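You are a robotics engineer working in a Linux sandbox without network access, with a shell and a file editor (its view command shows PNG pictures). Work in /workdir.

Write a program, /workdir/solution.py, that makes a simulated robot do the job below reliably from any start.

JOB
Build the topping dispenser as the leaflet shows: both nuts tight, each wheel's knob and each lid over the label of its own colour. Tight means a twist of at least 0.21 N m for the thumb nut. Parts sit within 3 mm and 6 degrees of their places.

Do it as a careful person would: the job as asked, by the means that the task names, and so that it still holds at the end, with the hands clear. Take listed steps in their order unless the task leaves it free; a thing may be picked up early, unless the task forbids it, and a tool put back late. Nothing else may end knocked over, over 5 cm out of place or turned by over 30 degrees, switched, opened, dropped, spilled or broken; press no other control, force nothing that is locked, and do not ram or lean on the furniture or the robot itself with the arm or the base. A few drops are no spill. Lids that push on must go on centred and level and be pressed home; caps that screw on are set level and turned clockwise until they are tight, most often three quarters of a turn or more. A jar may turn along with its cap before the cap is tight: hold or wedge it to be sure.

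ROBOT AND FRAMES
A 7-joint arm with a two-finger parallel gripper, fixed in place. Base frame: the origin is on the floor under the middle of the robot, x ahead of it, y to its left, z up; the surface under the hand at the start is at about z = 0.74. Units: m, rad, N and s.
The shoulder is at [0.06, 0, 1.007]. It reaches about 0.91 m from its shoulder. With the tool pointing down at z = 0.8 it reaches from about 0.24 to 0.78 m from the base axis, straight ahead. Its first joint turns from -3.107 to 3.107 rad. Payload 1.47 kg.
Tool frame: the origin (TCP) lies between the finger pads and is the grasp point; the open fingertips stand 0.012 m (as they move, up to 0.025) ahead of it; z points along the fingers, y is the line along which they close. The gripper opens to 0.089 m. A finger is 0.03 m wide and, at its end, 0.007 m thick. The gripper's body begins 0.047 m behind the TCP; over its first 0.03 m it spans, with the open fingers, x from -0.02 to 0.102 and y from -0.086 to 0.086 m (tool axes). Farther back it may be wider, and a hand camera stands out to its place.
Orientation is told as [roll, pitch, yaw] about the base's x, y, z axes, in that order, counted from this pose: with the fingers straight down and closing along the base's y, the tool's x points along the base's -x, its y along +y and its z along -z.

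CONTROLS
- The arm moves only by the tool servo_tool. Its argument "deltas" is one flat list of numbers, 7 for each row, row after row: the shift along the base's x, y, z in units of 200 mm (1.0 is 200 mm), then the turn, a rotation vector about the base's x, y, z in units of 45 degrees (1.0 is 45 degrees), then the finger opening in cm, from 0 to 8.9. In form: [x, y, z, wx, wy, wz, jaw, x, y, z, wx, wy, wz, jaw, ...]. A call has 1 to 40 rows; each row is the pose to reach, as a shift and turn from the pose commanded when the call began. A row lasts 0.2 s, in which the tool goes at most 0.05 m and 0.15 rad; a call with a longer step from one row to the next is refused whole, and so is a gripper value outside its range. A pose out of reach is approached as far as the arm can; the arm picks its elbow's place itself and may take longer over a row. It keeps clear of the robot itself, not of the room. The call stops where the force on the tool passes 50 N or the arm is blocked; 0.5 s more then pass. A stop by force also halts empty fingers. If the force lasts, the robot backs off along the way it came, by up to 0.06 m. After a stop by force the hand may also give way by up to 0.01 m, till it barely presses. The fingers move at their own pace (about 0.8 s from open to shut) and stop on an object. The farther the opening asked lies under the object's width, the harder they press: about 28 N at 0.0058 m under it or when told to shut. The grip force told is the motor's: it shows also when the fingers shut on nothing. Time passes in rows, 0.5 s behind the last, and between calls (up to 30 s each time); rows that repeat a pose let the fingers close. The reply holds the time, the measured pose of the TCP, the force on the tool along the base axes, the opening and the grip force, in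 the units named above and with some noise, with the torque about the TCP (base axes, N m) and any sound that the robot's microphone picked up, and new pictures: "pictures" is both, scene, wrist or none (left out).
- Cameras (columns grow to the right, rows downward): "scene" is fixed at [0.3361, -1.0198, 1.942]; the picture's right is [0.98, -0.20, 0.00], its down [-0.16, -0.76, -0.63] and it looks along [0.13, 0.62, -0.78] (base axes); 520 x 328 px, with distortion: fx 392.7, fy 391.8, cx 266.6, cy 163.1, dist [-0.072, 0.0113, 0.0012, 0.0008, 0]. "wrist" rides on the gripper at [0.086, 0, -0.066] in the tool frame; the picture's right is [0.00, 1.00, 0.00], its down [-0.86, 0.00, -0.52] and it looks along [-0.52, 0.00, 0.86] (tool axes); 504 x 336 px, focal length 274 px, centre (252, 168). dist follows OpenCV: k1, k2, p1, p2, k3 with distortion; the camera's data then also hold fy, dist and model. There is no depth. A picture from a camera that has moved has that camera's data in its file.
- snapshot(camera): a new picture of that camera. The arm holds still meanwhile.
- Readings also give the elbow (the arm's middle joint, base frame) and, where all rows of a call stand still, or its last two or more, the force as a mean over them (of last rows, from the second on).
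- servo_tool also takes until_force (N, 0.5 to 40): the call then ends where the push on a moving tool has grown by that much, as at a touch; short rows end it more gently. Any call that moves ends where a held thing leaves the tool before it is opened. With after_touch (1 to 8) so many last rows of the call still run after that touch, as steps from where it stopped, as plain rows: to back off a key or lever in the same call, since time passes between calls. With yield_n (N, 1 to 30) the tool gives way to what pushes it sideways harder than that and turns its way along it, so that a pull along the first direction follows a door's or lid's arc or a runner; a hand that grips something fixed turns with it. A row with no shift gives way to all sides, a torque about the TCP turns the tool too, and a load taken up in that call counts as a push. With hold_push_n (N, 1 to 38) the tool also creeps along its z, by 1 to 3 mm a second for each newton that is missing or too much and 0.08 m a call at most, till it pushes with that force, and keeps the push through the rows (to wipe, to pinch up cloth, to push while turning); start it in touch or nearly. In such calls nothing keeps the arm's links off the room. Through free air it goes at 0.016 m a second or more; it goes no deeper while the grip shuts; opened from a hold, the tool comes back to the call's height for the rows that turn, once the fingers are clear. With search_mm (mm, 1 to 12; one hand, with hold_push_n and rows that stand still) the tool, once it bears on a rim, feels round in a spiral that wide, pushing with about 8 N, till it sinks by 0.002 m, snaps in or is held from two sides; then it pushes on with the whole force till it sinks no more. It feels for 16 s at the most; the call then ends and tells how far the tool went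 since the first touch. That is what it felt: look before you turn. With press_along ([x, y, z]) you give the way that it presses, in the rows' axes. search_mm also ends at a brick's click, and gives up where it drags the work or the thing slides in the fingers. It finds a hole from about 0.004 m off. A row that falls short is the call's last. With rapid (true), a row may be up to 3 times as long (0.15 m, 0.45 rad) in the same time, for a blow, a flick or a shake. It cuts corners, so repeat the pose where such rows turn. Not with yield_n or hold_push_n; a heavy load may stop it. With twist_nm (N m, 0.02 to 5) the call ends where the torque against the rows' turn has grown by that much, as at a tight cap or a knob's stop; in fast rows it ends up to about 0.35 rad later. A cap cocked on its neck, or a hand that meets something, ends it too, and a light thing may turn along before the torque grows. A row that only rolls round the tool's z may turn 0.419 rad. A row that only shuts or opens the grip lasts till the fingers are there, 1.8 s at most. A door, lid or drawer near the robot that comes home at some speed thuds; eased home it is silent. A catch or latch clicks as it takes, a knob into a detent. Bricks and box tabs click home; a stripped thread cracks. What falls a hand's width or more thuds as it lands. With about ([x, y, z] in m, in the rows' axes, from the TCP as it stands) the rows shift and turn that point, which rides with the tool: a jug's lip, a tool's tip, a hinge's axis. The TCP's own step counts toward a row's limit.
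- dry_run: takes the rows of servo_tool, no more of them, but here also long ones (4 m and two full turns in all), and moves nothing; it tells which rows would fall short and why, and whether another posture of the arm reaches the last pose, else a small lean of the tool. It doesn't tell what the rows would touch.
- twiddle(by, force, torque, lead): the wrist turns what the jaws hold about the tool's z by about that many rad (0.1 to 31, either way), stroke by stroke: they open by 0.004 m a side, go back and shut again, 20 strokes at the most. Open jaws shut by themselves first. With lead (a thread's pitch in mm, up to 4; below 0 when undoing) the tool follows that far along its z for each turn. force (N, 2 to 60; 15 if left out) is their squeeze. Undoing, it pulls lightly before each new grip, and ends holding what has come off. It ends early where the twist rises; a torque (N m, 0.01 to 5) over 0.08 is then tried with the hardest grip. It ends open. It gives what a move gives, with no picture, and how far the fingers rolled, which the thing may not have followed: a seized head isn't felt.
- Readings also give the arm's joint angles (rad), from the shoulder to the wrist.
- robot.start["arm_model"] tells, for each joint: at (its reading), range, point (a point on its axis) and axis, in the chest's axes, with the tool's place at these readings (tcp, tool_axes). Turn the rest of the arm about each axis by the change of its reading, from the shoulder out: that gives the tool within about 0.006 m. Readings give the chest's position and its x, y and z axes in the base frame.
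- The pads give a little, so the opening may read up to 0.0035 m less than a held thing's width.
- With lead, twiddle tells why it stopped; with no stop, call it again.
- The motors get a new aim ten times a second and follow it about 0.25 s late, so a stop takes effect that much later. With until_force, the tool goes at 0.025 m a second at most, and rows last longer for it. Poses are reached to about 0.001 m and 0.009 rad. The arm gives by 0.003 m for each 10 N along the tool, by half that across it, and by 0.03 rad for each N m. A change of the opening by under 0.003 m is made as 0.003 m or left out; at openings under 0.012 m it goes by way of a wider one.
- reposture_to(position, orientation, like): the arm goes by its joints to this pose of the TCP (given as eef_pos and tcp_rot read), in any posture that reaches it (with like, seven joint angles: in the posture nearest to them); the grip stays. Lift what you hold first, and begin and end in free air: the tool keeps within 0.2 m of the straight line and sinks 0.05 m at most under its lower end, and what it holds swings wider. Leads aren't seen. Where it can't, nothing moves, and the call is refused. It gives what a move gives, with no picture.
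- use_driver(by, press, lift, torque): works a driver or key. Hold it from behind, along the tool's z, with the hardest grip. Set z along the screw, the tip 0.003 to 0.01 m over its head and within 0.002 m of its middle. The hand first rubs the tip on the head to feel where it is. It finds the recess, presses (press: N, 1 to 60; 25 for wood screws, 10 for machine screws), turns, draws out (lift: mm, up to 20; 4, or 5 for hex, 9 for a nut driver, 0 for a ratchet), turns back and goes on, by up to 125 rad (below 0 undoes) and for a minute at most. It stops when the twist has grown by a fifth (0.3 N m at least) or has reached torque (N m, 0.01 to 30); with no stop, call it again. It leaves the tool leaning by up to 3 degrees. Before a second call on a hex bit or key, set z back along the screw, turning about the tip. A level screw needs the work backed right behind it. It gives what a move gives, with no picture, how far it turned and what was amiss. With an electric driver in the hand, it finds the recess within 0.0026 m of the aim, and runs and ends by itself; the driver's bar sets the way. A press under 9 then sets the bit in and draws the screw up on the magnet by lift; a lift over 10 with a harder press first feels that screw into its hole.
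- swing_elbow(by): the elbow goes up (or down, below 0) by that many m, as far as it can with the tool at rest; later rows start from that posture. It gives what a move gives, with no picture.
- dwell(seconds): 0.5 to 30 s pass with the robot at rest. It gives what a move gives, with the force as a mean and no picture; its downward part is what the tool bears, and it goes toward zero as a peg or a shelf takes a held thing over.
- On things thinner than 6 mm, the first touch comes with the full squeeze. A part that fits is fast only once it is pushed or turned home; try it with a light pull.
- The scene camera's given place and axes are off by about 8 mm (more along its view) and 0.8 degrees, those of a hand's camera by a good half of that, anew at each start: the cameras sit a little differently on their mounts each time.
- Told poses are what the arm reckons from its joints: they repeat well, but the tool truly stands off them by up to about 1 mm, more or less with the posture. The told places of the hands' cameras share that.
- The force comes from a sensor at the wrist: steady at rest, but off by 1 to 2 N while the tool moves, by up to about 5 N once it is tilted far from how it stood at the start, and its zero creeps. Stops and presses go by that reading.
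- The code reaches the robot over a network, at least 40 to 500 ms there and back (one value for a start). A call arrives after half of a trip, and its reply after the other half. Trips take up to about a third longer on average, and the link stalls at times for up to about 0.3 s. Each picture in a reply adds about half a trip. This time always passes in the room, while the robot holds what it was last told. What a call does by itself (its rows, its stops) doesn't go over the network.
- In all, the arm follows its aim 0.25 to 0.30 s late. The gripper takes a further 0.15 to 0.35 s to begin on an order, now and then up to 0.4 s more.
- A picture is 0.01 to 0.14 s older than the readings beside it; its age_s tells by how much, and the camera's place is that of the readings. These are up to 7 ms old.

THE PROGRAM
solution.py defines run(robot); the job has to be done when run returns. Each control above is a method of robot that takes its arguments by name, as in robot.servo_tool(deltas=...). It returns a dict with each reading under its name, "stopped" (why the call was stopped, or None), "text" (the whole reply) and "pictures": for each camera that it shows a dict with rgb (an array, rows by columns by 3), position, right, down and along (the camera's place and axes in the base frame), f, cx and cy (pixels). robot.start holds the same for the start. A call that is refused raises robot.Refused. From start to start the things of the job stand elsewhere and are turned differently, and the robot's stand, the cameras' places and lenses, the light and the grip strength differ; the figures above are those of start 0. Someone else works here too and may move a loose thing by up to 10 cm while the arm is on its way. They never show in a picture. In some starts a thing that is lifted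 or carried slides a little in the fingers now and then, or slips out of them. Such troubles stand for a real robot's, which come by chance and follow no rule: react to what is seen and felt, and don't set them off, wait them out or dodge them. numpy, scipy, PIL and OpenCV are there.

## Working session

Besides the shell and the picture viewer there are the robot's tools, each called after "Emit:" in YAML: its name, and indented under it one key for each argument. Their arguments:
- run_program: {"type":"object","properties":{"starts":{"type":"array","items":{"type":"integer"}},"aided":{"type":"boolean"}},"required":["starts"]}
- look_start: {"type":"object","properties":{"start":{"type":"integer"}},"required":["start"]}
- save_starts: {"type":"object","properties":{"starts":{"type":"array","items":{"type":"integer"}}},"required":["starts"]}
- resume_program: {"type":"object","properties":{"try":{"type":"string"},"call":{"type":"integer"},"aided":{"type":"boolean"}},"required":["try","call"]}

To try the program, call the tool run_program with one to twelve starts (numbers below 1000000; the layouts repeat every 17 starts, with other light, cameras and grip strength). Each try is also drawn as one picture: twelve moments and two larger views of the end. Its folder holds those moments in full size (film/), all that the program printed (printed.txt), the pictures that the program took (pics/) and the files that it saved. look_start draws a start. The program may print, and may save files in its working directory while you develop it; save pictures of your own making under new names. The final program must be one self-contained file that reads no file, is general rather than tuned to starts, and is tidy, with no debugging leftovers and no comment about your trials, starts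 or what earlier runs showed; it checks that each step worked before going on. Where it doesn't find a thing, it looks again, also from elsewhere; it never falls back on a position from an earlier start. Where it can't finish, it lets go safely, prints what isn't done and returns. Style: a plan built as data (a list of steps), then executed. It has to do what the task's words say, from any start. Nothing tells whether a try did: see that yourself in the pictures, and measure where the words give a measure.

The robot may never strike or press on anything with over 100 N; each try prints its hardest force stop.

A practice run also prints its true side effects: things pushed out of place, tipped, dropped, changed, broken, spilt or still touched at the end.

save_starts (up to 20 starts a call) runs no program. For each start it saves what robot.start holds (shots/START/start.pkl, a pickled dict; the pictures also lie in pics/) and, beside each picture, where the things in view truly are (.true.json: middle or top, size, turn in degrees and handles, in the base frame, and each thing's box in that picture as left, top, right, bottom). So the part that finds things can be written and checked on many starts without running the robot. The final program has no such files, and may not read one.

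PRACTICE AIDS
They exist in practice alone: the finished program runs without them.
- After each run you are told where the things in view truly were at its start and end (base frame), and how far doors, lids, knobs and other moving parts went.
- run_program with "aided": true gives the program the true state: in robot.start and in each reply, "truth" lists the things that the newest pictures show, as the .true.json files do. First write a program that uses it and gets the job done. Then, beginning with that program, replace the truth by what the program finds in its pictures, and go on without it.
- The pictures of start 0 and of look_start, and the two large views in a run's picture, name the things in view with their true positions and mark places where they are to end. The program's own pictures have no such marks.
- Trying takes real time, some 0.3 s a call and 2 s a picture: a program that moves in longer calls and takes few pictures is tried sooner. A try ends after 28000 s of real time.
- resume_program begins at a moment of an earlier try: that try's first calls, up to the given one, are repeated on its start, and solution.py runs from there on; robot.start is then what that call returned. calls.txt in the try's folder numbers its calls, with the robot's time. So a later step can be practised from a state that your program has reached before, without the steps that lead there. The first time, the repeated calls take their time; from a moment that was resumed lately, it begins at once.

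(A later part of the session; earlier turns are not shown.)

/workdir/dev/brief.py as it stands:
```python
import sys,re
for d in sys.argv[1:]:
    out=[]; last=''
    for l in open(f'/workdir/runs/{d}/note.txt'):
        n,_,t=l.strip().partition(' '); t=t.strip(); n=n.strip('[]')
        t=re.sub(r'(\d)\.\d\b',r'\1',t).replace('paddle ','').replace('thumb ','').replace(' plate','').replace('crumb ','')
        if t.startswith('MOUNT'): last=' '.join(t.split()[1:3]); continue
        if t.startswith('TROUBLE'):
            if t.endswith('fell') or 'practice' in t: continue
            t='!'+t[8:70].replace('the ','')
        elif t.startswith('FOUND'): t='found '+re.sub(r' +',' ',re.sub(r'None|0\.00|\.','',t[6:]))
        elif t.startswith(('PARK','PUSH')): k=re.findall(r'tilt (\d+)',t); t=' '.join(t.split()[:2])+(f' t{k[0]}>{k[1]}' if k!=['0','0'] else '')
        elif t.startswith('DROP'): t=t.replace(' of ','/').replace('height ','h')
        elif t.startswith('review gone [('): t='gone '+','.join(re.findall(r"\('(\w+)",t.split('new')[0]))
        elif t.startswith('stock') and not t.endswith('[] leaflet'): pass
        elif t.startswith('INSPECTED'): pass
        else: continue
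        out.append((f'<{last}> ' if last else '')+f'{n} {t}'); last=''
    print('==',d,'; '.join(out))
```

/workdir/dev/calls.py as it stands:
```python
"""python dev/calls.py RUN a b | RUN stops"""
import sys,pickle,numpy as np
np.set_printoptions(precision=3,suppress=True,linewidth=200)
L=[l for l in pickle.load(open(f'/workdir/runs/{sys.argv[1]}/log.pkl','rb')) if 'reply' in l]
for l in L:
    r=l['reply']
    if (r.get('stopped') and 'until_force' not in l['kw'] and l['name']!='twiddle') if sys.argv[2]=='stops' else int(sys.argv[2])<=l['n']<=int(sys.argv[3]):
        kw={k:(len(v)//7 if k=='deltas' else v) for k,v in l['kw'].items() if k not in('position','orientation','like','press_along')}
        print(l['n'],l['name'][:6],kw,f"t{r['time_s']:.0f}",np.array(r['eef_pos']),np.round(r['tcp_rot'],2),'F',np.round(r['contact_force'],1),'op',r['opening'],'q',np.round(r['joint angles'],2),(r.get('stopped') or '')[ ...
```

Emit:
run_program:
  starts: [205,206,207,208,209,211,213,215,216,217]

```text
start 205: the program ran to its end; ended at 1271 s after 417 calls; force stops 0; side effects: none; picture: runs/018_start205/film.png
truly, at the start (base frame, m): dispenser stand middle [0.502, -0.023, 0.801], turned -86.0 degrees; crumb tray middle [0.488, -0.381, 0.748], turned -83.0 degrees; tray grate middle [0.751, -0.398, 0.749], turned 76.0 degrees; bridge plate middle [0.384, -0.046, 0.756], turned -85.0 degrees; chute middle [0.737, 0.346, 0.77], turned -58.0 degrees; purple paddle wheel middle [0.383, -0.387, 0.757], turned -92.0 degrees; hopper middle [0.645, 0.211, 0.789], turned 138.0 degrees; purple hopper lid middle [0.65, 0.046, 0.752], turned -121.0 degrees; chute middle [0.485, 0.396, 0.77], turned -169.0 degrees; orange paddle wheel middle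 [0.391, -0.496, 0.757], turned 45.0 degrees; hopper middle [0.558, 0.296, 0.789], turned -81.0 degrees; orange hopper lid middle [0.343, 0.386, 0.752], turned -146.0 degrees; chute middle [0.363, 0.18, 0.77], turned -107.0 degrees; green paddle wheel middle [0.367, -0.277, 0.757], turned 161.0 degrees; hopper middle [0.53, 0.208, 0.789], turned 162.0 degrees; green hopper lid middle [0.34, 0.298, 0.752], turned -85.0 degrees
truly, at the end (base frame, m): dispenser stand middle [0.501, -0.023, 0.801], turned -86.0 degrees; crumb tray middle [0.509, -0.023, 0.762], turned -86.0 degrees; tray grate middle [0.509, -0.023, 0.767], turned 94.0 degrees; bridge plate middle [0.51, -0.022, 0.844], turned -86.0 degrees; chute middle [0.516, -0.102, 0.856], turned -86.0 degrees; purple paddle wheel middle [0.495, 0.057, 0.872], turned -86.0 degrees; hopper middle [0.504, 0.058, 0.927], turned 95.0 degrees; purple hopper lid middle [0.505, 0.059, 0.981], turned -85.0 degrees; chute middle [0.504, 0.058, 0.856], turned 94.0 degrees; orange paddle wheel middle [0.501, -0.022, 0.872], turned -86.0 degrees; hopper middle [0.51, -0.021, 0.927], turned -86.0 degrees; orange hopper lid middle [0.511, -0.021, 0.981], turned 94.0 degrees; chute middle [0.51, -0.022, 0.856], turned -86.0 degrees; green paddle wheel middle [0.507, -0.102, 0.872], turned -86.0 degrees; hopper middle [0.516, -0.101, 0.927], turned 94.0 degrees; green hopper lid middle [0.516, -0.101, 0.981], turned -86.0 degrees
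The dispenser is built.

start 206: the program ran to its end; ended at 1216 s after 369 calls; force stops 0; side effects: none; picture: runs/018_start206/film.png
truly, at the start (base frame, m): dispenser stand middle [0.592, -0.021, 0.801], turned -78.0 degrees; crumb tray middle [0.621, -0.402, 0.748], turned -78.0 degrees; tray grate middle [0.748, -0.346, 0.749], turned 110.0 degrees; bridge plate middle [0.442, -0.083, 0.756], turned -84.0 degrees; chute middle [0.501, 0.201, 0.77], turned -55.0 degrees; purple paddle wheel middle [0.514, -0.382, 0.757], turned -58.0 degrees; hopper middle [0.733, 0.317, 0.789], turned 175.0 degrees; purple hopper lid middle [0.421, 0.15, 0.752], turned 1.0 degrees; chute middle [0.621, 0.374, 0.77], turned -168.0 degrees; orange paddle wheel middle [0.491, -0.486, 0.757], turned 29.0 degrees; hopper middle [0.379, 0.291, 0.789], turned 5.0 degrees; orange hopper lid middle [0.706, 0.42, 0.752], turned -10.0 degrees; chute middle [0.702, 0.159, 0.77], turned -167.0 degrees; green paddle wheel middle [0.5, -0.298, 0.757], turned -92.0 degrees; hopper middle [0.605, 0.231, 0.789], turned -150.0 degrees; green hopper lid middle [0.464, 0.387, 0.752], turned -79.0 degrees
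truly, at the end (base frame, m): dispenser stand middle [0.592, -0.021, 0.801], turned -78.0 degrees; crumb tray middle [0.6, -0.019, 0.762], turned -77.0 degrees; tray grate middle [0.6, -0.02, 0.767], turned -77.0 degrees; bridge plate middle [0.6, -0.019, 0.844], turned -77.0 degrees; chute middle [0.618, -0.097, 0.856], turned -77.0 degrees; purple paddle wheel middle [0.573, 0.058, 0.872], turned -77.0 degrees; hopper middle [0.618, -0.098, 0.927], turned 103.0 degrees; purple hopper lid middle [0.584, 0.059, 0.981], turned -77.0 degrees; chute middle [0.583, 0.059, 0.856], turned 103.0 degrees; orange paddle wheel middle [0.592, -0.021, 0.872], turned -77.0 degrees; hopper middle [0.601, -0.019, 0.927], turned -78.0 degrees; orange hopper lid middle [0.601, -0.019, 0.981], turned -78.0 degrees; chute middle [0.6, -0.019, 0.856], turned 102.0 degrees; green paddle wheel middle [0.609, -0.099, 0.872], turned -78.0 degrees; hopper middle [0.583, 0.06, 0.927], turned -77.0 degrees; green hopper lid middle [0.618, -0.097, 0.981], turned -77.0 degrees
The dispenser is built.

start 207: the program ran to its end; ended at 1338 s after 440 calls; force stops 0; side effects: none; picture: runs/018_start207/film.png
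truly, at the start (base frame, m): dispenser stand middle [0.571, 0.013, 0.801], turned -93.0 degrees; crumb tray middle [0.512, -0.297, 0.748], turned -91.0 degrees; tray grate middle [0.608, -0.338, 0.749], turned -92.0 degrees; bridge plate middle [0.425, 0.089, 0.756], turned -96.0 degrees; chute middle [0.427, 0.413, 0.77], turned -119.0 degrees; purple paddle wheel middle [0.411, -0.251, 0.757], turned 49.0 degrees; hopper middle [0.725, 0.191, 0.789], turned -166.0 degrees; purple hopper lid middle [0.536, 0.253, 0.752], turned 178.0 degrees; chute middle [0.554, 0.341, 0.77], turned -102.0 degrees; orange paddle wheel middle [0.404, -0.493, 0.757], turned 111.0 degrees; hopper middle [0.703, 0.34, 0.789], turned 135.0 degrees; orange hopper lid middle [0.561, 0.429, 0.752], turned 69.0 degrees; chute middle [0.437, 0.311, 0.77], turned 152.0 degrees; green paddle wheel middle [0.725, -0.344, 0.757], turned 82.0 degrees; hopper middle [0.72, -0.081, 0.789], turned -54.0 degrees; green hopper lid middle [0.836, 0.319, 0.752], turned -147.0 degrees
truly, at the end (base frame, m): dispenser stand middle [0.571, 0.013, 0.801], turned -93.0 degrees; crumb tray middle [0.579, 0.012, 0.762], turned -93.0 degrees; tray grate middle [0.578, 0.012, 0.767], turned -93.0 degrees; bridge plate middle [0.579, 0.012, 0.844], turned -93.0 degrees; chute middle [0.574, -0.068, 0.856], turned -93.0 degrees; purple paddle wheel middle [0.575, 0.092, 0.872], turned -93.0 degrees; hopper middle [0.584, 0.091, 0.927], turned -93.0 degrees; purple hopper lid middle [0.585, 0.09, 0.981], turned 87.0 degrees; chute middle [0.579, 0.011, 0.856], turned -93.0 degrees; orange paddle wheel middle [0.57, 0.011, 0.872], turned -93.0 degrees; hopper middle [0.575, -0.068, 0.927], turned 87.0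 degrees; orange hopper lid middle [0.58, 0.012, 0.981], turned 87.0 degrees; chute middle [0.584, 0.091, 0.856], turned 87.0 degrees; green paddle wheel middle [0.565, -0.068, 0.872], turned -93.0 degrees; hopper middle [0.579, 0.012, 0.927], turned -93.0 degrees; green hopper lid middle [0.575, -0.068, 0.981], turned 87.0 degrees
mount the grate: the grate was not between the fingers
mount the right lid: a move ended early: stopped in row 14: the arm was blocked (forearm on something outside); the commanded pose is now the measured one
The dispenser is built.

start 208: the program ran to its end; ended at 1899 s after 529 calls; force stops 0; side effects: none; picture: runs/018_start208/film.png
truly, at the start (base frame, m): dispenser stand middle [0.448, -0.324, 0.801], turned -93.0 degrees; crumb tray middle [0.397, -0.636, 0.748], turned -95.0 degrees; tray grate middle [0.48, -0.637, 0.749], turned -94.0 degrees; bridge plate middle [0.321, -0.306, 0.756], turned 84.0 degrees; chute middle [0.444, 0.161, 0.77], turned -84.0 degrees; purple paddle wheel middle [0.555, -0.662, 0.757], turned -14.0 degrees; hopper middle [0.59, 0.018, 0.789], turned 157.0 degrees; purple hopper lid middle [0.306, -0.084, 0.752], turned 179.0 degrees; chute middle [0.676, 0.12, 0.77], turned -55.0 degrees; orange paddle wheel middle [0.266, -0.674, 0.757], turned 60.0 degrees; hopper middle [0.59, -0.185, 0.789], turned 7.0 degrees; orange hopper lid middle [0.477, -0.015, 0.752], turned -101.0 degrees; chute middle [0.57, -0.077, 0.77], turned -1.0 degrees; green paddle wheel middle [0.312, -0.55, 0.757], turned -48.0 degrees; hopper middle [0.584, -0.314, 0.789], turned -131.0 degrees; green hopper lid middle [0.347, 0.035, 0.752], turned -141.0 degrees
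truly, at the end (base frame, m): dispenser stand middle [0.447, -0.323, 0.801], turned -93.0 degrees; crumb tray middle [0.456, -0.323, 0.762], turned -93.0 degrees; tray grate middle [0.455, -0.323, 0.767], turned -93.0 degrees; bridge plate middle [0.455, -0.324, 0.844], turned 87.0 degrees; chute middle [0.459, -0.244, 0.856], turned -93.0 degrees; purple paddle wheel middle [0.451, -0.244, 0.872], turned -92.0 degrees; hopper middle [0.459, -0.244, 0.927], turned 87.0 degrees; purple hopper lid middle [0.306, -0.084, 0.752], turned 179.0 degrees; chute middle [0.456, -0.324, 0.856], turned -93.0 degrees; orange paddle wheel middle [0.447, -0.323, 0.872], turned -93.0 degrees; hopper middle [0.456, -0.324, 0.927], turned -93.0 degrees; orange hopper lid middle [0.482, -0.014, 0.752], turned -105.0 degrees; chute middle [0.452, -0.404, 0.856], turned 88.0 degrees; green paddle wheel middle [0.443, -0.403, 0.872], turned -92.0 degrees; hopper middle [0.607, -0.577, 0.769], turned -74.0 degrees; green hopper lid middle [0.347, 0.035, 0.752], turned -141.0 degrees
mount the bridge plate: the part slipped out of the fingers
mount the middle paddle wheel: a move ended early: stopped in row 10: the force on the tool changed by as much as was asked; the commanded pose now lies on the row's line, as far along as the tool got
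mount the middle paddle wheel: a move ended early: stopped in row 3: the force on the tool changed by as much as was asked; the commanded pose now lies on the row's line, as far along as the tool got
mount the middle paddle wheel: a move ended early: stopped in row 14: the force on the tool changed by as much as was asked; the commanded pose now lies on the row's line, as far along as the tool got
mount the right paddle wheel: the paddle wheel is not where it was
mount the right hopper: the part slipped out of the fingers
mount the right hopper: there is no way to take the hopper
mount the right hopper: there is no way to take the hopper
mount the right hopper: there is no way to take the hopper
mount the right hopper: there is no way to take the hopper
mount the right hopper: there is no way to take the hopper
Not done: mount the right hopper; mount the left lid; mount the middle lid; mount the right lid; inspect the dispenser.

start 209: the program ran to its end; ended at 1171 s after 398 calls; force stops 0; side effects: none; picture: runs/018_start209/film.png
truly, at the start (base frame, m): dispenser stand middle [0.569, 0.089, 0.801], turned -89.0 degrees; crumb tray middle [0.589, -0.253, 0.748], turned -86.0 degrees; tray grate middle [0.772, -0.286, 0.749], turned 173.0 degrees; bridge plate middle [0.407, 0.061, 0.756], turned -82.0 degrees; chute middle [0.345, 0.475, 0.77], turned 47.0 degrees; purple paddle wheel middle [0.483, -0.267, 0.757], turned 111.0 degrees; hopper middle [0.644, 0.533, 0.789], turned -173.0 degrees; purple hopper lid middle [0.37, 0.29, 0.752], turned 142.0 degrees; chute middle [0.385, 0.388, 0.77], turned 11.0 degrees; orange paddle wheel middle [0.482, -0.419, 0.757], turned -167.0 degrees; hopper middle [0.754, 0.348,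 0.789], turned 25.0 degrees; orange hopper lid middle [0.553, 0.486, 0.752], turned 34.0 degrees; chute middle [0.695, 0.169, 0.77], turned 163.0 degrees; green paddle wheel middle [0.462, -0.152, 0.757], turned -112.0 degrees; hopper middle [0.636, 0.366, 0.789], turned -112.0 degrees; green hopper lid middle [0.479, 0.326, 0.752], turned 57.0 degrees
truly, at the end (base frame, m): dispenser stand middle [0.569, 0.089, 0.801], turned -89.0 degrees; crumb tray middle [0.578, 0.089, 0.762], turned -89.0 degrees; tray grate middle [0.578, 0.088, 0.767], turned -89.0 degrees; bridge plate middle [0.578, 0.089, 0.844], turned -89.0 degrees; chute middle [0.58, 0.008, 0.856], turned -89.0 degrees; purple paddle wheel middle [0.569, 0.169, 0.872], turned -89.0 degrees; hopper middle [0.58, 0.008, 0.927], turned 91.0 degrees; purple hopper lid middle [0.576, 0.169, 0.981], turned 91.0 degrees; chute middle [0.576, 0.169, 0.856], turned -89.0 degrees; orange paddle wheel middle [0.57, 0.089, 0.872], turned -89.0 degrees; hopper middle [0.578, 0.089, 0.927], turned 91.0 degrees; orange hopper lid middle [0.579, 0.089, 0.981], turned -89.0 degrees; chute middle [0.578, 0.089, 0.856], turned 91.0 degrees; green paddle wheel middle [0.57, 0.009, 0.872], turned -89.0 degrees; hopper middle [0.577, 0.169, 0.927], turned -89.0 degrees; green hopper lid middle [0.58, 0.009, 0.981], turned 91.0 degrees
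The dispenser is built.

start 211: the program ran to its end; ended at 1247 s after 430 calls; force stops 0; side effects: none; picture: runs/018_start211/film.png
truly, at the start (base frame, m): dispenser stand middle [0.574, 0.067, 0.801], turned -98.0 degrees; crumb tray middle [0.569, -0.305, 0.748], turned -90.0 degrees; tray grate middle [0.762, -0.288, 0.749], turned -11.0 degrees; bridge plate middle [0.425, 0.077, 0.756], turned -92.0 degrees; chute middle [0.498, 0.455, 0.77], turned 75.0 degrees; purple paddle wheel middle [0.434, -0.289, 0.757], turned -95.0 degrees; hopper middle [0.701, 0.404, 0.789], turned -174.0 degrees; purple hopper lid middle [0.761, 0.276, 0.752], turned 141.0 degrees; chute middle [0.448, 0.383, 0.77], turned -100.0 degrees; orange paddle wheel middle [0.451, -0.437, 0.757], turned 148.0 degrees; hopper middle [0.583, 0.417, 0.789], turned 97.0 degrees; orange hopper lid middle [0.812, 0.384, 0.752], turned -90.0 degrees; chute middle [0.464, 0.285, 0.77], turned -91.0 degrees; green paddle wheel middle [0.479, -0.19, 0.757], turned 164.0 degrees; hopper middle [0.553, 0.299, 0.789], turned -87.0 degrees; green hopper lid middle [0.757, 0.107, 0.752], turned -16.0 degrees
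truly, at the end (base frame, m): dispenser stand middle [0.574, 0.067, 0.801], turned -98.0 degrees; crumb tray middle [0.581, 0.065, 0.762], turned -98.0 degrees; tray grate middle [0.581, 0.065, 0.767], turned 82.0 degrees; bridge plate middle [0.581, 0.066, 0.844], turned -98.0 degrees; chute middle [0.582, 0.066, 0.856], turned -98.0 degrees; purple paddle wheel middle [0.584, 0.147, 0.872], turned -98.0 degrees; hopper middle [0.571, -0.013, 0.927], turned -98.0 degrees; purple hopper lid middle [0.593, 0.145, 0.981], turned 81.0 degrees; chute middle [0.592, 0.145, 0.856], turned -98.0 degrees; orange paddle wheel middle [0.573, 0.068, 0.872], turned -98.0 degrees; hopper middle [0.592, 0.145, 0.927], turned 81.0 degrees; orange hopper lid middle [0.582, 0.066, 0.981], turned -98.0 degrees; chute middle [0.571, -0.013, 0.856], turned 82.0 degrees; green paddle wheel middle [0.562, -0.011, 0.872], turned -98.0 degrees; hopper middle [0.582, 0.066, 0.927], turned -98.0 degrees; green hopper lid middle [0.571, -0.013, 0.981], turned -98.0 degrees
mount the left thumb nut: the part slipped out of the fingers
The dispenser is built.

start 213: the program ran to its end; ended at 1314 s after 421 calls; force stops 0; side effects: none; picture: runs/018_start213/film.png
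truly, at the start (base frame, m): dispenser stand middle [0.571, 0.134, 0.801], turned -79.0 degrees; crumb tray middle [0.572, -0.19, 0.748], turned -90.0 degrees; tray grate middle [0.729, -0.185, 0.749], turned 135.0 degrees; bridge plate middle [0.386, 0.224, 0.756], turned -78.0 degrees; chute middle [0.365, 0.46, 0.77], turned 24.0 degrees; purple paddle wheel middle [0.429, -0.22, 0.757], turned -80.0 degrees; hopper middle [0.661, 0.609, 0.789], turned 97.0 degrees; purple hopper lid middle [0.701, 0.436, 0.752], turned -113.0 degrees; chute middle [0.469, 0.365, 0.77], turned -154.0 degrees; orange paddle wheel middle [0.475, -0.345, 0.757], turned 152.0 degrees; hopper middle [0.469, 0.47, 0.789], turned 10.0 degrees; orange hopper lid middle [0.495, 0.561, 0.752], turned -95.0 degrees; chute middle [0.39, 0.562, 0.77], turned -35.0 degrees; green paddle wheel middle [0.441, -0.056, 0.757], turned 2.0 degrees; hopper middle [0.564, 0.407, 0.789], turned -16.0 degrees; green hopper lid middle [0.706, 0.338, 0.752], turned -162.0 degrees
truly, at the end (base frame, m): dispenser stand middle [0.571, 0.134, 0.801], turned -79.0 degrees; crumb tray middle [0.579, 0.135, 0.762], turned -79.0 degrees; tray grate middle [0.579, 0.135, 0.767], turned 101.0 degrees; bridge plate middle [0.58, 0.135, 0.844], turned -79.0 degrees; chute middle [0.58, 0.135, 0.856], turned -79.0 degrees; purple paddle wheel middle [0.555, 0.212, 0.872], turned -79.0 degrees; hopper middle [0.595, 0.056, 0.927], turned -79.0 degrees; purple hopper lid middle [0.565, 0.213, 0.981], turned -79.0 degrees; chute middle [0.595, 0.056, 0.856], turned 101.0 degrees; orange paddle wheel middle [0.571, 0.132, 0.872], turned -79.0 degrees; hopper middle [0.564, 0.213, 0.927], turned -79.0 degrees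; orange hopper lid middle [0.58, 0.134, 0.981], turned -79.0 degrees; chute middle [0.564, 0.213, 0.856], turned -79.0 degrees; green paddle wheel middle [0.585, 0.054, 0.872], turned -79.0 degrees; hopper middle [0.58, 0.134, 0.927], turned -79.0 degrees; green hopper lid middle [0.596, 0.056, 0.981], turned 101.0 degrees
mount the left thumb nut: the thumb nut was not between the fingers
The dispenser is built.

start 215: the program ran to its end; ended at 1275 s after 390 calls; force stops 0; side effects: none; picture: runs/018_start215/film.png
truly, at the start (base frame, m): dispenser stand middle [0.555, -0.061, 0.801], turned -100.0 degrees; crumb tray middle [0.438, -0.396, 0.748], turned -103.0 degrees; tray grate middle [0.525, -0.426, 0.749], turned -100.0 degrees; bridge plate middle [0.406, -0.081, 0.756], turned -98.0 degrees; chute middle [0.47, 0.283, 0.77], turned 63.0 degrees; purple paddle wheel middle [0.336, -0.342, 0.757], turned -155.0 degrees; hopper middle [0.835, 0.201, 0.789], turned -101.0 degrees; purple hopper lid middle [0.6, 0.24, 0.752], turned 139.0 degrees; chute middle [0.682, 0.319, 0.77], turned 52.0 degrees; orange paddle wheel middle [0.635, -0.336, 0.757], turned -27.0 degrees; hopper middle [0.773, 0.105, 0.789], turned 144.0 degrees; orange hopper lid middle [0.864, 0.291, 0.752], turned 98.0 degrees; chute middle [0.421, 0.139, 0.77], turned 65.0 degrees; green paddle wheel middle [0.306, -0.538, 0.757], turned 138.0 degrees; hopper middle [0.67, -0.213, 0.789], turned -48.0 degrees; green hopper lid middle [0.511, 0.365, 0.752], turned 161.0 degrees
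truly, at the end (base frame, m): dispenser stand middle [0.555, -0.061, 0.801], turned -100.0 degrees; crumb tray middle [0.563, -0.062, 0.762], turned -100.0 degrees; tray grate middle [0.562, -0.063, 0.767], turned -100.0 degrees; bridge plate middle [0.564, -0.062, 0.844], turned -100.0 degrees; chute middle [0.564, -0.062, 0.856], turned 80.0 degrees; purple paddle wheel middle [0.569, 0.018, 0.872], turned -100.0 degrees; hopper middle [0.55, -0.141, 0.927], turned -100.0 degrees; purple hopper lid middle [0.578, 0.017, 0.981], turned 80.0 degrees; chute middle [0.55, -0.141, 0.856], turned 80.0 degrees; orange paddle wheel middle [0.555, -0.06, 0.872], turned -100.0 degrees; hopper middle [0.564, -0.063, 0.927], turned -100.0 degrees; orange hopper lid middle [0.565, -0.063, 0.981], turned 80.0 degrees; chute middle [0.578, 0.017, 0.856], turned 80.0 degrees; green paddle wheel middle [0.541, -0.139, 0.872], turned -100.0 degrees; hopper middle [0.578, 0.016, 0.927], turned 80.0 degrees; green hopper lid middle [0.551, -0.141, 0.981], turned 80.0 degrees
The dispenser is built.

start 216: the program ran to its end; ended at 1266 s after 446 calls; force stops 0; side effects: none; picture: runs/018_start216/film.png
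truly, at the start (base frame, m): dispenser stand middle [0.388, 0.289, 0.801], turned -80.0 degrees; crumb tray middle [0.454, -0.025, 0.748], turned -90.0 degrees; tray grate middle [0.648, 0.036, 0.749], turned 97.0 degrees; bridge plate middle [0.256, 0.323, 0.756], turned -78.0 degrees; chute middle [0.237, 0.604, 0.77], turned 2.0 degrees; purple paddle wheel middle [0.343, -0.042, 0.757], turned -84.0 degrees; hopper middle [0.405, 0.736, 0.789], turned 105.0 degrees; purple hopper lid middle [0.329, 0.507, 0.752], turned -78.0 degrees; chute middle [0.172, 0.525, 0.77], turned -90.0 degrees; orange paddle wheel middle [0.355, -0.19, 0.757], turned 158.0 degrees; hopper middle [0.449, 0.648, 0.789], turned -79.0 degrees; orange hopper lid middle [0.192, 0.692, 0.752], turned -107.0 degrees; chute middle [0.579, 0.397, 0.77], turned -54.0 degrees; green paddle wheel middle [0.293, 0.025, 0.757], turned -108.0 degrees; hopper middle [0.452, 0.552, 0.789], turned -73.0 degrees; green hopper lid middle [0.334, 0.627, 0.752], turned -91.0 degrees
truly, at the end (base frame, m): dispenser stand middle [0.387, 0.288, 0.801], turned -81.0 degrees; crumb tray middle [0.395, 0.29, 0.762], turned 99.0 degrees; tray grate middle [0.395, 0.29, 0.767], turned 99.0 degrees; bridge plate middle [0.396, 0.289, 0.844], turned -81.0 degrees; chute middle [0.396, 0.289, 0.856], turned -81.0 degrees; purple paddle wheel middle [0.374, 0.366, 0.872], turned -81.0 degrees; hopper middle [0.409, 0.21, 0.927], turned 99.0 degrees; purple hopper lid middle [0.384, 0.369, 0.981], turned -81.0 degrees; chute middle [0.409, 0.21, 0.856], turned -81.0 degrees; orange paddle wheel middle [0.387, 0.287, 0.872], turned -81.0 degrees; hopper middle [0.396, 0.289, 0.927], turned -80.0 degrees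; orange hopper lid middle [0.397, 0.29, 0.981], turned -80.0 degrees; chute middle [0.383, 0.368, 0.856], turned -81.0 degrees; green paddle wheel middle [0.401, 0.208, 0.872], turned -81.0 degrees; hopper middle [0.383, 0.368, 0.927], turned -81.0 degrees; green hopper lid middle [0.41, 0.21, 0.981], turned -81.0 degrees
mount the crumb tray: the crumb tray could not be reached: the hand met something
The dispenser is built.

start 217: the program ran to its end; ended at 1302 s after 451 calls; force stops 0; side effects: none; picture: runs/018_start217/film.png
truly, at the start (base frame, m): dispenser stand middle [0.343, -0.383, 0.801], turned -143.0 degrees; crumb tray middle [0.024, -0.592, 0.748], turned -142.0 degrees; tray grate middle [0.118, -0.632, 0.749], turned -146.0 degrees; bridge plate middle [0.249, -0.28, 0.756], turned -143.0 degrees; chute middle [0.76, -0.431, 0.77], turned -49.0 degrees; purple paddle wheel middle [0.042, -0.483, 0.757], turned 123.0 degrees; hopper middle [0.579, -0.026, 0.789], turned -131.0 degrees; purple hopper lid middle [0.379, -0.55, 0.752], turned 72.0 degrees; chute middle [0.5, -0.097, 0.77], turned 153.0 degrees; orange paddle wheel middle [-0.118, -0.559, 0.757], turned 157.0 degrees; hopper middle [0.645, -0.356, 0.789], turned 24.0 degrees; orange hopper lid middle [0.662, -0.158, 0.752], turned -51.0 degrees; chute middle [0.421, -0.14, 0.77], turned -135.0 degrees; green paddle wheel middle [0.027, -0.394, 0.757], turned 45.0 degrees; hopper middle [0.69, -0.258, 0.789], turned 128.0 degrees; green hopper lid middle [0.544, -0.24, 0.752], turned -9.0 degrees
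truly, at the end (base frame, m): dispenser stand middle [0.343, -0.383, 0.801], turned -143.0 degrees; crumb tray middle [0.348, -0.389, 0.762], turned -143.0 degrees; tray grate middle [0.348, -0.389, 0.767], turned -143.0 degrees; bridge plate middle [0.348, -0.389, 0.844], turned -143.0 degrees; purple paddle wheel middle [0.406, -0.333, 0.872], turned -143.0 degrees; hopper middle [0.348, -0.39, 0.927], turned -143.0 degrees; purple hopper lid middle [0.411, -0.342, 0.981], turned 37.0 degrees; chute middle [0.348, -0.39, 0.856], turned -143.0 degrees; orange paddle wheel middle [0.342, -0.383, 0.872], turned -142.0 degrees; hopper middle [0.284, -0.438, 0.927], turned 37.0 degrees; orange hopper lid middle [0.348, -0.391, 0.981], turned -143.0 degrees; chute middle [0.412, -0.341, 0.856], turned -143.0 degrees; green paddle wheel middle [0.279, -0.431, 0.872], turned -143.0 degrees; hopper middle [0.411, -0.341, 0.927], turned 37.0 degrees; green hopper lid middle [0.284, -0.439, 0.981], turned 37.0 degrees; thumb nut middle [0.23, -0.479, 0.856], turned 97.0 degrees
mount the grate: the part slipped out of the fingers
mount the left lid: the part slipped out of the fingers
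The dispenser is built.
```

```bash
cd /workdir && python dev/brief.py 018_start207 018_start208 018_start213 018_start216; cut -c1-200 /tmp/rand.txt | awk 'NF>4'; wc -l /tmp/rand.txt
```

```text
== 018_start207 <grate 0> 69 !grate was not between fingers; 98 found grate [ 512 -335 749] t0; <wheel 80> 251 PARK wheel; <hopper 80> 309 PARK hopper; <lid 80> 369 PARK lid; 375 !a move ended early: stopped in row 14: arm was blocked (fo; <lid 80> 437 INSPECTED t 1329
== 018_start208 <grate 0> 84 PARK wheel; <bridge 0> 102 !part slipped out of fingers; 131 found bridge [ 338 -314 756] t0; <nut 148> 167 PARK nut; <wheel 0> 262 PARK wheel; 280 !a move ended early: stopped in row 10: force on tool c; 283 !a move ended early: stopped in row 3: force on tool ch; 286 !a move ended early: stopped in row 14: force on tool c; 321 found wheel 0 [557 127 758] t0; <wheel 80> 338 !wheel is not where it was; 367 found wheel 80 [ 298 -540 758] t0; <hopper 80> 420 !part slipped out of fingers; 449 found hopper [ 607 -577 770] t90; <hopper 80> 449 !there is no way to take hopper; <hopper 80> 469 !there is no way to take hopper; <hopper 80> 488 !there is no way to take hopper; <hopper 80> 507 !there is no way to take hopper; <hopper 80> 526 !there is no way to take hopper
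== 018_start213 <nut -148> 100 !nut was not between fingers; 129 found nut [718 -83 748] t0; <chute 80> 203 PARK chute; <hopper 80> 306 PARK hopper; <lid -80> 332 PARK lid; <lid 80> 374 PARK lid; 418 INSPECTED t 1306
== 018_start216 47 stock missing ['wheel'] leaflet; <tray 0> 80 !tray could not be reached: hand met something; 111 found tray [516 -36 748] t0; <wheel 80> 280 PARK wheel; <hopper 0> 321 PARK hopper; <hopper 80> 347 PARK hopper; <lid 80> 443 INSPECTED t 1257
1 cpu 26 4 SPIN [-2.7] None []
2 cpu 30 6 PUSH paddle wheel r0.67>0.62 lean30
10 cpu 40 4 SPIN [-2.7] None []
16 cpu 28 7 SPIN [-2.5] None []
17 cpu 22 3 PUSH paddle wheel r0.77>0.71 lean30 early
18 cpu 21 3 SPIN [-2.7] None []
21 cpu 42 1 TROUBLE bring forward the parts behind the stand: there is no way to take the paddle wheel
23 cpu 20 1 PUSH paddle wheel r0.72>0.66 lean20 early
24 cpu 46 0 TROUBLE bring forward the parts behind the stand: there is no way to take the paddle wheel
27 cpu 20 3 SPIN [-2.7] None []
33 cpu 21 2 SPIN [-2.5] None []
35 cpu 25 5 SPIN [-2.7] None [] | SPIN [-2.  -1.8 -1.9 -4.6 -4.3] thumb nut ['fetch', 'rearrange', 'rearrange', 'put_down', 'go']
39 cpu 51 0 TROUBLE bring forward the parts behind the stand: there is no way to take the paddle wheel
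41 cpu 23 0 TROUBLE bring forward the parts behind the stand: there is no way to take the paddle wheel
44 cpu 24 4 SPIN [-2.7] None []
49 cpu 32 2 PUSH paddle wheel r0.55>0.50 lean20
50 cpu 33 3 SPIN [-2.5] None [] | PUSH paddle wheel r0.75>0.69 lean30 early
51 cpu 22 1 PUSH paddle wheel r0.74>0.68 lean20 early | PUSH paddle wheel r0.40>0.34 lean20
52 cpu 26 5 SPIN [-2.7] None []
55 cpu 64 0 PUSH crumb tray r0.72>0.69 lean40 | TROUBLE bring forward the parts behind the stand: there is no way to take the paddle wheel
61 cpu 27 4 SPIN [-2.7] None [] | PUSH paddle wheel r0.80>0.71 lean40 early | PUSH paddle wheel r0.65>0.59 lean20
63 cpu 60 0 TROUBLE bring forward the parts behind the stand: there is no way to take the thumb nut
65 cpu 18 0 TROUBLE bring forward the parts behind the stand: there is no way to take the paddle wheel
67 cpu 25 4 SPIN [-2.5] None []
68 cpu 26 3 PUSH paddle wheel r0.75>0.71 lean30 early
69 cpu 27 4 SPIN [-2.7] None []
70 /tmp/rand.txt
```

View /workdir/runs/018_start208/film.png

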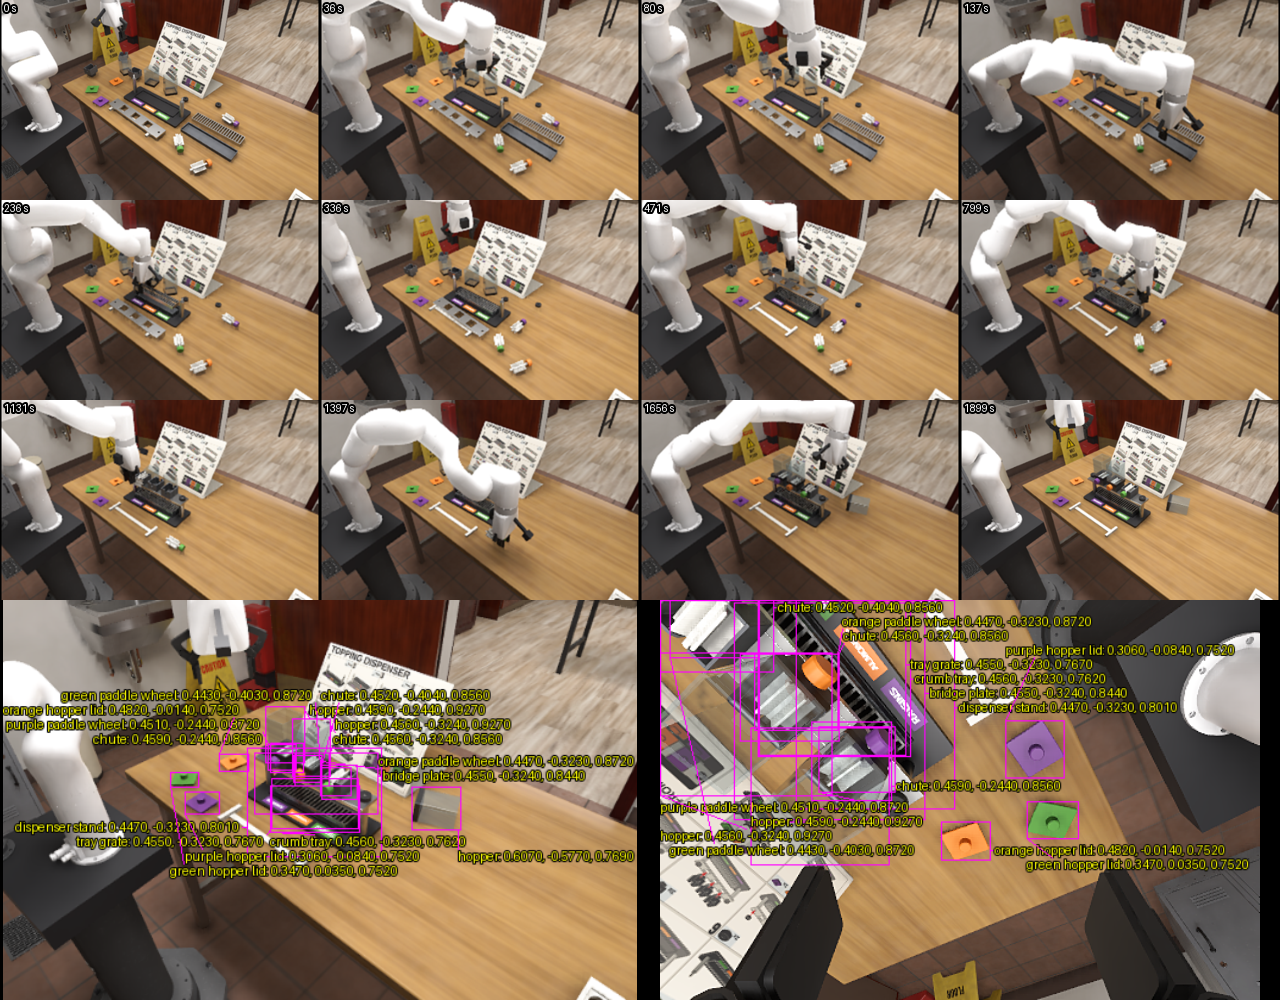

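```bash
cd /workdir && python dev/calls.py 018_start207 369 377 | cut -c1-230; awk -F'[][]' '$2>=369 && $2<=376' runs/018_start207/note.txt | cut -c1-200; echo; python dev/calls.py 018_start208 277 292 | cut -c1-200;  awk -F'[][]' '$2>=262 && $2<=292' runs/018_start208/note.txt | grep -v "feel short" | cut -c1-170; python dev/calls.py 018_start208 418 421 | cut -c1-200
```

```text
369 servo_ {'deltas': 1, 'pictures': 'wrist'} t1191 [0.545 0.05  1.092] [ 0.    0.   -2.42] F [ 0.  -0.1 -0.5] op 0.0288 q [-0.09  0.03  0.2   1.65 -0.    1.46 -0.62] 
370 servo_ {'deltas': 19} t1198 [0.804 0.316 0.847] [ 0.    0.7  -3.09] F [-0.1  0.  -0.6] op 0.0288 q [ 0.45  0.99 -0.05  1.15 -0.55  0.4   0.84] 
371 servo_ {'deltas': 1, 'pictures': 'wrist'} t1199 [0.804 0.316 0.847] [ 0.    0.7  -3.09] F [ 0.  -0.1 -0.4] op 0.0288 q [ 0.45  0.99 -0.05  1.15 -0.55  0.4   0.84] 
372 servo_ {'deltas': 15, 'until_force': 6} t1203 [0.828 0.319 0.783] [-0.   0.7 -3.1] F [ 0.1  0.2 -0.2] op 0.0288 q [ 0.44  1.24 -0.06  0.89 -0.52  0.41  0.82] 
373 servo_ {'deltas': 1} t1204 [0.828 0.319 0.782] [ 0.   0.7 -3.1] F [ 0.   0.1 -0.2] op 0.0194 q [ 0.44  1.24 -0.06  0.89 -0.52  0.41  0.82] 
374 servo_ {'deltas': 2} t1206 [0.812 0.319 0.824] [ 0.   0.7 -3.1] F [ 0.1  0.2 -0.3] op 0.0194 q [ 0.44  1.07 -0.04  1.07 -0.58  0.4   0.86] 
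375 servo_ {'deltas': 18} t1209 [0.586 0.369 0.829] [-0.01  0.56 -1.68] F [-0.1  0.  -0.5] op 0.0194 q [-0.35  0.93  1.01  1.79 -0.48  0.52 -0.76] stopped in row 14: the arm was blocked (forearm on something outside); the commande
376 servo_ {'deltas': 2} t1211 [0.585 0.361 0.858] [-0.01  0.56 -1.68] F [-0.1 -0.1 -0.4] op 0.0194 q [-0.4   0.88  1.07  1.81 -0.45  0.57 -0.77] 
377 servo_ {'deltas': 1, 'pictures': 'wrist'} t1212 [0.586 0.361 0.858] [-0.01  0.56 -1.68] F [-0.1  0.  -0.4] op 0.0194 q [-0.4   0.88  1.06  1.81 -0.45  0.57 -0.77] 
[369]   disp [ 0.1 -0.2  0. ] [ 0.  -0.   0.1] 0.54
[369]   CONFIRMED lid [-0.6  2.   1. ] [  -0.2    0.8 -179.8]
[369] MOUNT lid 80 t 1191.3
[369]  PARK lid (836.6,318.2,740.2) yaw 32.9 tilt 0.0 to (476.4,392.7,740.2) yaw 140.0 tilt 0.0
[369]  pick lid (836.6,318.2,740.2) yaw 32.9 tilt 0.0 cost 0.0 w 0.02 polar [ 0.392  0.831  0.781  0.343 -0.235 -0.658]
[371]   fit lid [ 0.1  1.4 -0. ] [-0.   0.  -0.5] 0.68 | in stand (-322.1,247.6,-0.0) yaw 125.7 tilt 0.0
[372]   feel short 1.0 [ 1.1 -0.1 -0.7] [ 0.2  0.1 -0. ] contact_force: [0.1, 0.2, -0.2]
[374]   picked 0.0194 [0.442, 1.072, -0.035, 1.07, -0.583, 0.403, 0.862]
[375]   !! servo_tool 1209.4 [0.5857, 0.3689, 0.8288] contact_force: [-0.1, 0.0, -0.5] | the forearm leant on something, up to 18 N | stops so far: 1 | stopped in row 14: the arm was blocked (forearm 
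[375] TROUBLE a move ended early: stopped in row 14: the arm was blocked (forearm on something outside); the commanded pose is now the measured one
[375]  RECOVER lid (585.7,368.9,828.8) yaw 84.0 tilt 32.2 0.0194

277 servo_ {'deltas': 1} t1107 [ 0.433 -0.558  0.769] [-0.    0.    0.86] F [0.1 0.2 0.6] op 0.0269 q [-0.5   1.13 -0.84  1.18  0.82  1.16  0.93] 
278 servo_ {'deltas': 2} t1109 [ 0.432 -0.559  0.814] [-0.    0.    0.86] F [ 0.1 -0.2 -0.2] op 0.0269 q [-0.5   1.06 -0.87  1.16  0.78  1.24  0.95] 
279 servo_ {'deltas': 11} t1113 [ 0.311 -0.404  0.849] [-0.  -0.   2.3] F [ 0.  -0.4 -0.1] op 0.0269 q [-0.07  0.33 -0.98  2.16  0.37  0.83 -0.44] 
280 servo_ {'deltas': 11, 'until_force': 5} t1122 [ 0.36  -0.323  0.939] [0.   0.   3.09] F [ 0.1 -0.1  0.2] op 0.0269 q [ 0.12 -0.11 -0.92  2.2  -0.1   1.01 -0.69] stopped in row 10: the force on the
281 servo_ {'deltas': 2} t1124 [ 0.36  -0.323  0.969] [0.   0.   3.09] F [ 0.2  0.  -0.1] op 0.0269 q [ 0.12 -0.16 -0.9   2.14 -0.14  1.1  -0.66] 
282 servo_ {'deltas': 1, 'pictures': 'wrist'} t1125 [ 0.36  -0.323  0.969] [0.   0.   3.09] F [ 0.2  0.  -0.2] op 0.0269 q [ 0.12 -0.16 -0.9   2.14 -0.13  1.1  -0.66] 
283 servo_ {'deltas': 21, 'until_force': 5} t1131 [ 0.353 -0.265  0.939] [0.01 0.   3.04] F [ 0.4 -1.9  0. ] op 0.0269 q [ 0.08 -0.31 -0.76  2.35 -0.25  1.03 -0.43] stopped in row 3: the force on the 
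284 servo_ {'deltas': 2} t1132 [ 0.353 -0.264  0.969] [ 0.   -0.01  3.04] F [ 0.  -0.2 -0.4] op 0.0269 q [ 0.07 -0.34 -0.73  2.29 -0.25  1.13 -0.42] 
285 servo_ {'deltas': 1, 'pictures': 'wrist'} t1134 [ 0.353 -0.264  0.969] [ 0.   -0.    3.04] F [ 0.1 -0.4  0. ] op 0.0269 q [ 0.07 -0.34 -0.73  2.29 -0.25  1.13 -0.42] 
286 servo_ {'deltas': 19, 'until_force': 5} t1153 [0.419 0.022 0.817] [-0.    0.   -2.61] F [ 0.1 -0.1  2.8] op 0.0269 q [ 0.47 -0.1  -0.42  2.64 -0.06  0.59 -0.42] stopped in row 14: the force on the
287 servo_ {'deltas': 2} t1154 [0.418 0.021 0.845] [-0.    0.   -2.62] F [ 0.5 -0.3 -0.1] op 0.0269 q [ 0.46 -0.18 -0.4   2.61 -0.11  0.7  -0.39] 
288 servo_ {'deltas': 1, 'pictures': 'wrist'} t1155 [0.418 0.022 0.845] [-0.    0.   -2.62] F [ 0.4 -0.2  0. ] op 0.0269 q [ 0.46 -0.18 -0.4   2.61 -0.11  0.7  -0.39] 
289 servo_ {'deltas': 13} t1160 [0.555 0.153 0.816] [-0.    0.01  2.62] F [-1.   0.   4.7] op 0.0269 q [ 0.5   0.37 -0.21  2.04  0.11  0.74  0.75] 
290 servo_ {'deltas': 1, 'pictures': 'wrist'} t1162 [0.555 0.153 0.816] [-0.    0.01  2.62] F [-0.7  0.1  4.2] op 0.0269 q [ 0.5   0.37 -0.21  2.04  0.11  0.73  0.75] 
291 servo_ {'deltas': 10, 'until_force': 3} t1164 [0.555 0.152 0.815] [-0.01  0.01  2.62] F [0.4 0.1 0. ] op 0.0269 q [ 0.5   0.37 -0.21  2.05  0.11  0.73  0.75] stopped in row 2: the force on the too
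292 servo_ {'deltas': 1} t1166 [0.554 0.152 0.816] [ 0.   -0.    2.62] F [ 0.2 -0.3  0.2] op 0.0357 q [ 0.5   0.37 -0.21  2.04  0.11  0.75  0.74] 
[262]   disp [ 0.2 -0.2  0. ] [-0.  0.  0.] 0.75
[262]   CONFIRMED paddle wheel [-3.4  0.8  1.7] [ 0.9 12.7  0.1]
[262] MOUNT paddle wheel 0 t 1063.6
[262]  PARK paddle wheel (266.0,-674.7,740.6) yaw 59.4 tilt 0.0 to (408.2,-588.1,740.6) yaw 140.0 tilt 0.0
[262]  pick paddle wheel (266.0,-674.7,740.6) yaw 59.4 tilt 0.0 cost 0.8 w 0.038 polar [-1.288  0.695  0.771 -0.754  0.    -0.   ]
[264]   fit paddle wheel [ 0.4 -0.2  0. ] [ 0.   0.  -0.2] 0.62 | in stand (359.9,-163.2,-0.0) yaw 152.1 tilt 0.0
[267]   picked 0.038 [-0.993, 1.077, -0.613, 0.955, 0.562, 1.255, -0.97]
[269]   grip paddle wheel [ 0.4  0.7 -0.2] [ 0.5 -0.  -0.1] True
[272]   lowered (408.3,-588.2,740.6) yaw 139.9 tilt 0.0
[272]  pick paddle wheel (408.3,-588.2,740.6) yaw 139.9 tilt 0.0 cost 0.0 w 0.026000000000000002 polar [-0.981  0.672  0.769  1.29   0.     0.   ]
[275]   fit paddle wheel [0.8 0.2 0. ] [-0.  -0.  -0.6] 0.7 | in stand (266.3,-26.6,-0.0) yaw -127.9 tilt 0.0
[278]   picked 0.0269 [-0.497, 1.061, -0.866, 1.164, 0.782, 1.237, 0.948]
[280] TROUBLE a move ended early: stopped in row 10: the force on the tool changed by as much as was asked; the commanded pose now lies on the row's line, as far along as
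[280]  RECOVER paddle wheel (359.9,-322.6,938.9) yaw -3.1 tilt 0.1 0.0269
[282]   grip paddle wheel [0. 0. 0.] [0. 0. 0.] False
[283] TROUBLE a move ended early: stopped in row 3: the force on the tool changed by as much as was asked; the commanded pose now lies on the row's line, as far along as 
[283]  RECOVER paddle wheel (353.3,-264.6,939.0) yaw -5.6 tilt 0.4 0.0269
[285]   grip paddle wheel [0. 0. 0.] [0. 0. 0.] False
[286] TROUBLE a move ended early: stopped in row 14: the force on the tool changed by as much as was asked; the commanded pose now lies on the row's line, as far along as
[286]  RECOVER paddle wheel (418.6,22.4,816.9) yaw 30.2 tilt 0.2 0.0269
[288]   grip paddle wheel [0. 0. 0.] [0. 0. 0.] False
[290]   grip paddle wheel [0. 0. 0.] [0. 0. 0.] False
418 servo_ {'deltas': 1} t1523 [ 0.585 -0.314  0.831] [ 0.   -0.   -2.28] F [-0.2 -0.4  0.7] op 0.0649 q [-0.29  0.64 -0.31  1.58  0.22  0.96 -1.53] 
419 servo_ {'deltas': 2} t1524 [ 0.584 -0.313  0.876] [ 0.   -0.   -2.28] F [-0.2 -0.3 -0.6] op 0.0649 q [-0.29  0.58 -0.32  1.54  0.19  1.05 -1.51] 
420 servo_ {'deltas': 20} t1530 [ 0.533 -0.409  1.   ] [-0.    0.    1.52] F [-0.1 -0.4  0.3] op 0.0552 q [-0.22  0.68 -0.81  1.17  0.48  1.47  0.66] stopped in row 20: the held thing left the tool; t
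421 servo_ {'deltas': 3} t1532 [ 0.534 -0.409  1.07 ] [0.   0.   1.52] F [-0.3 -0.4  0.2] op 0.0552 q [-0.35  0.72 -0.78  0.85  0.49  1.71  0.71] 
```

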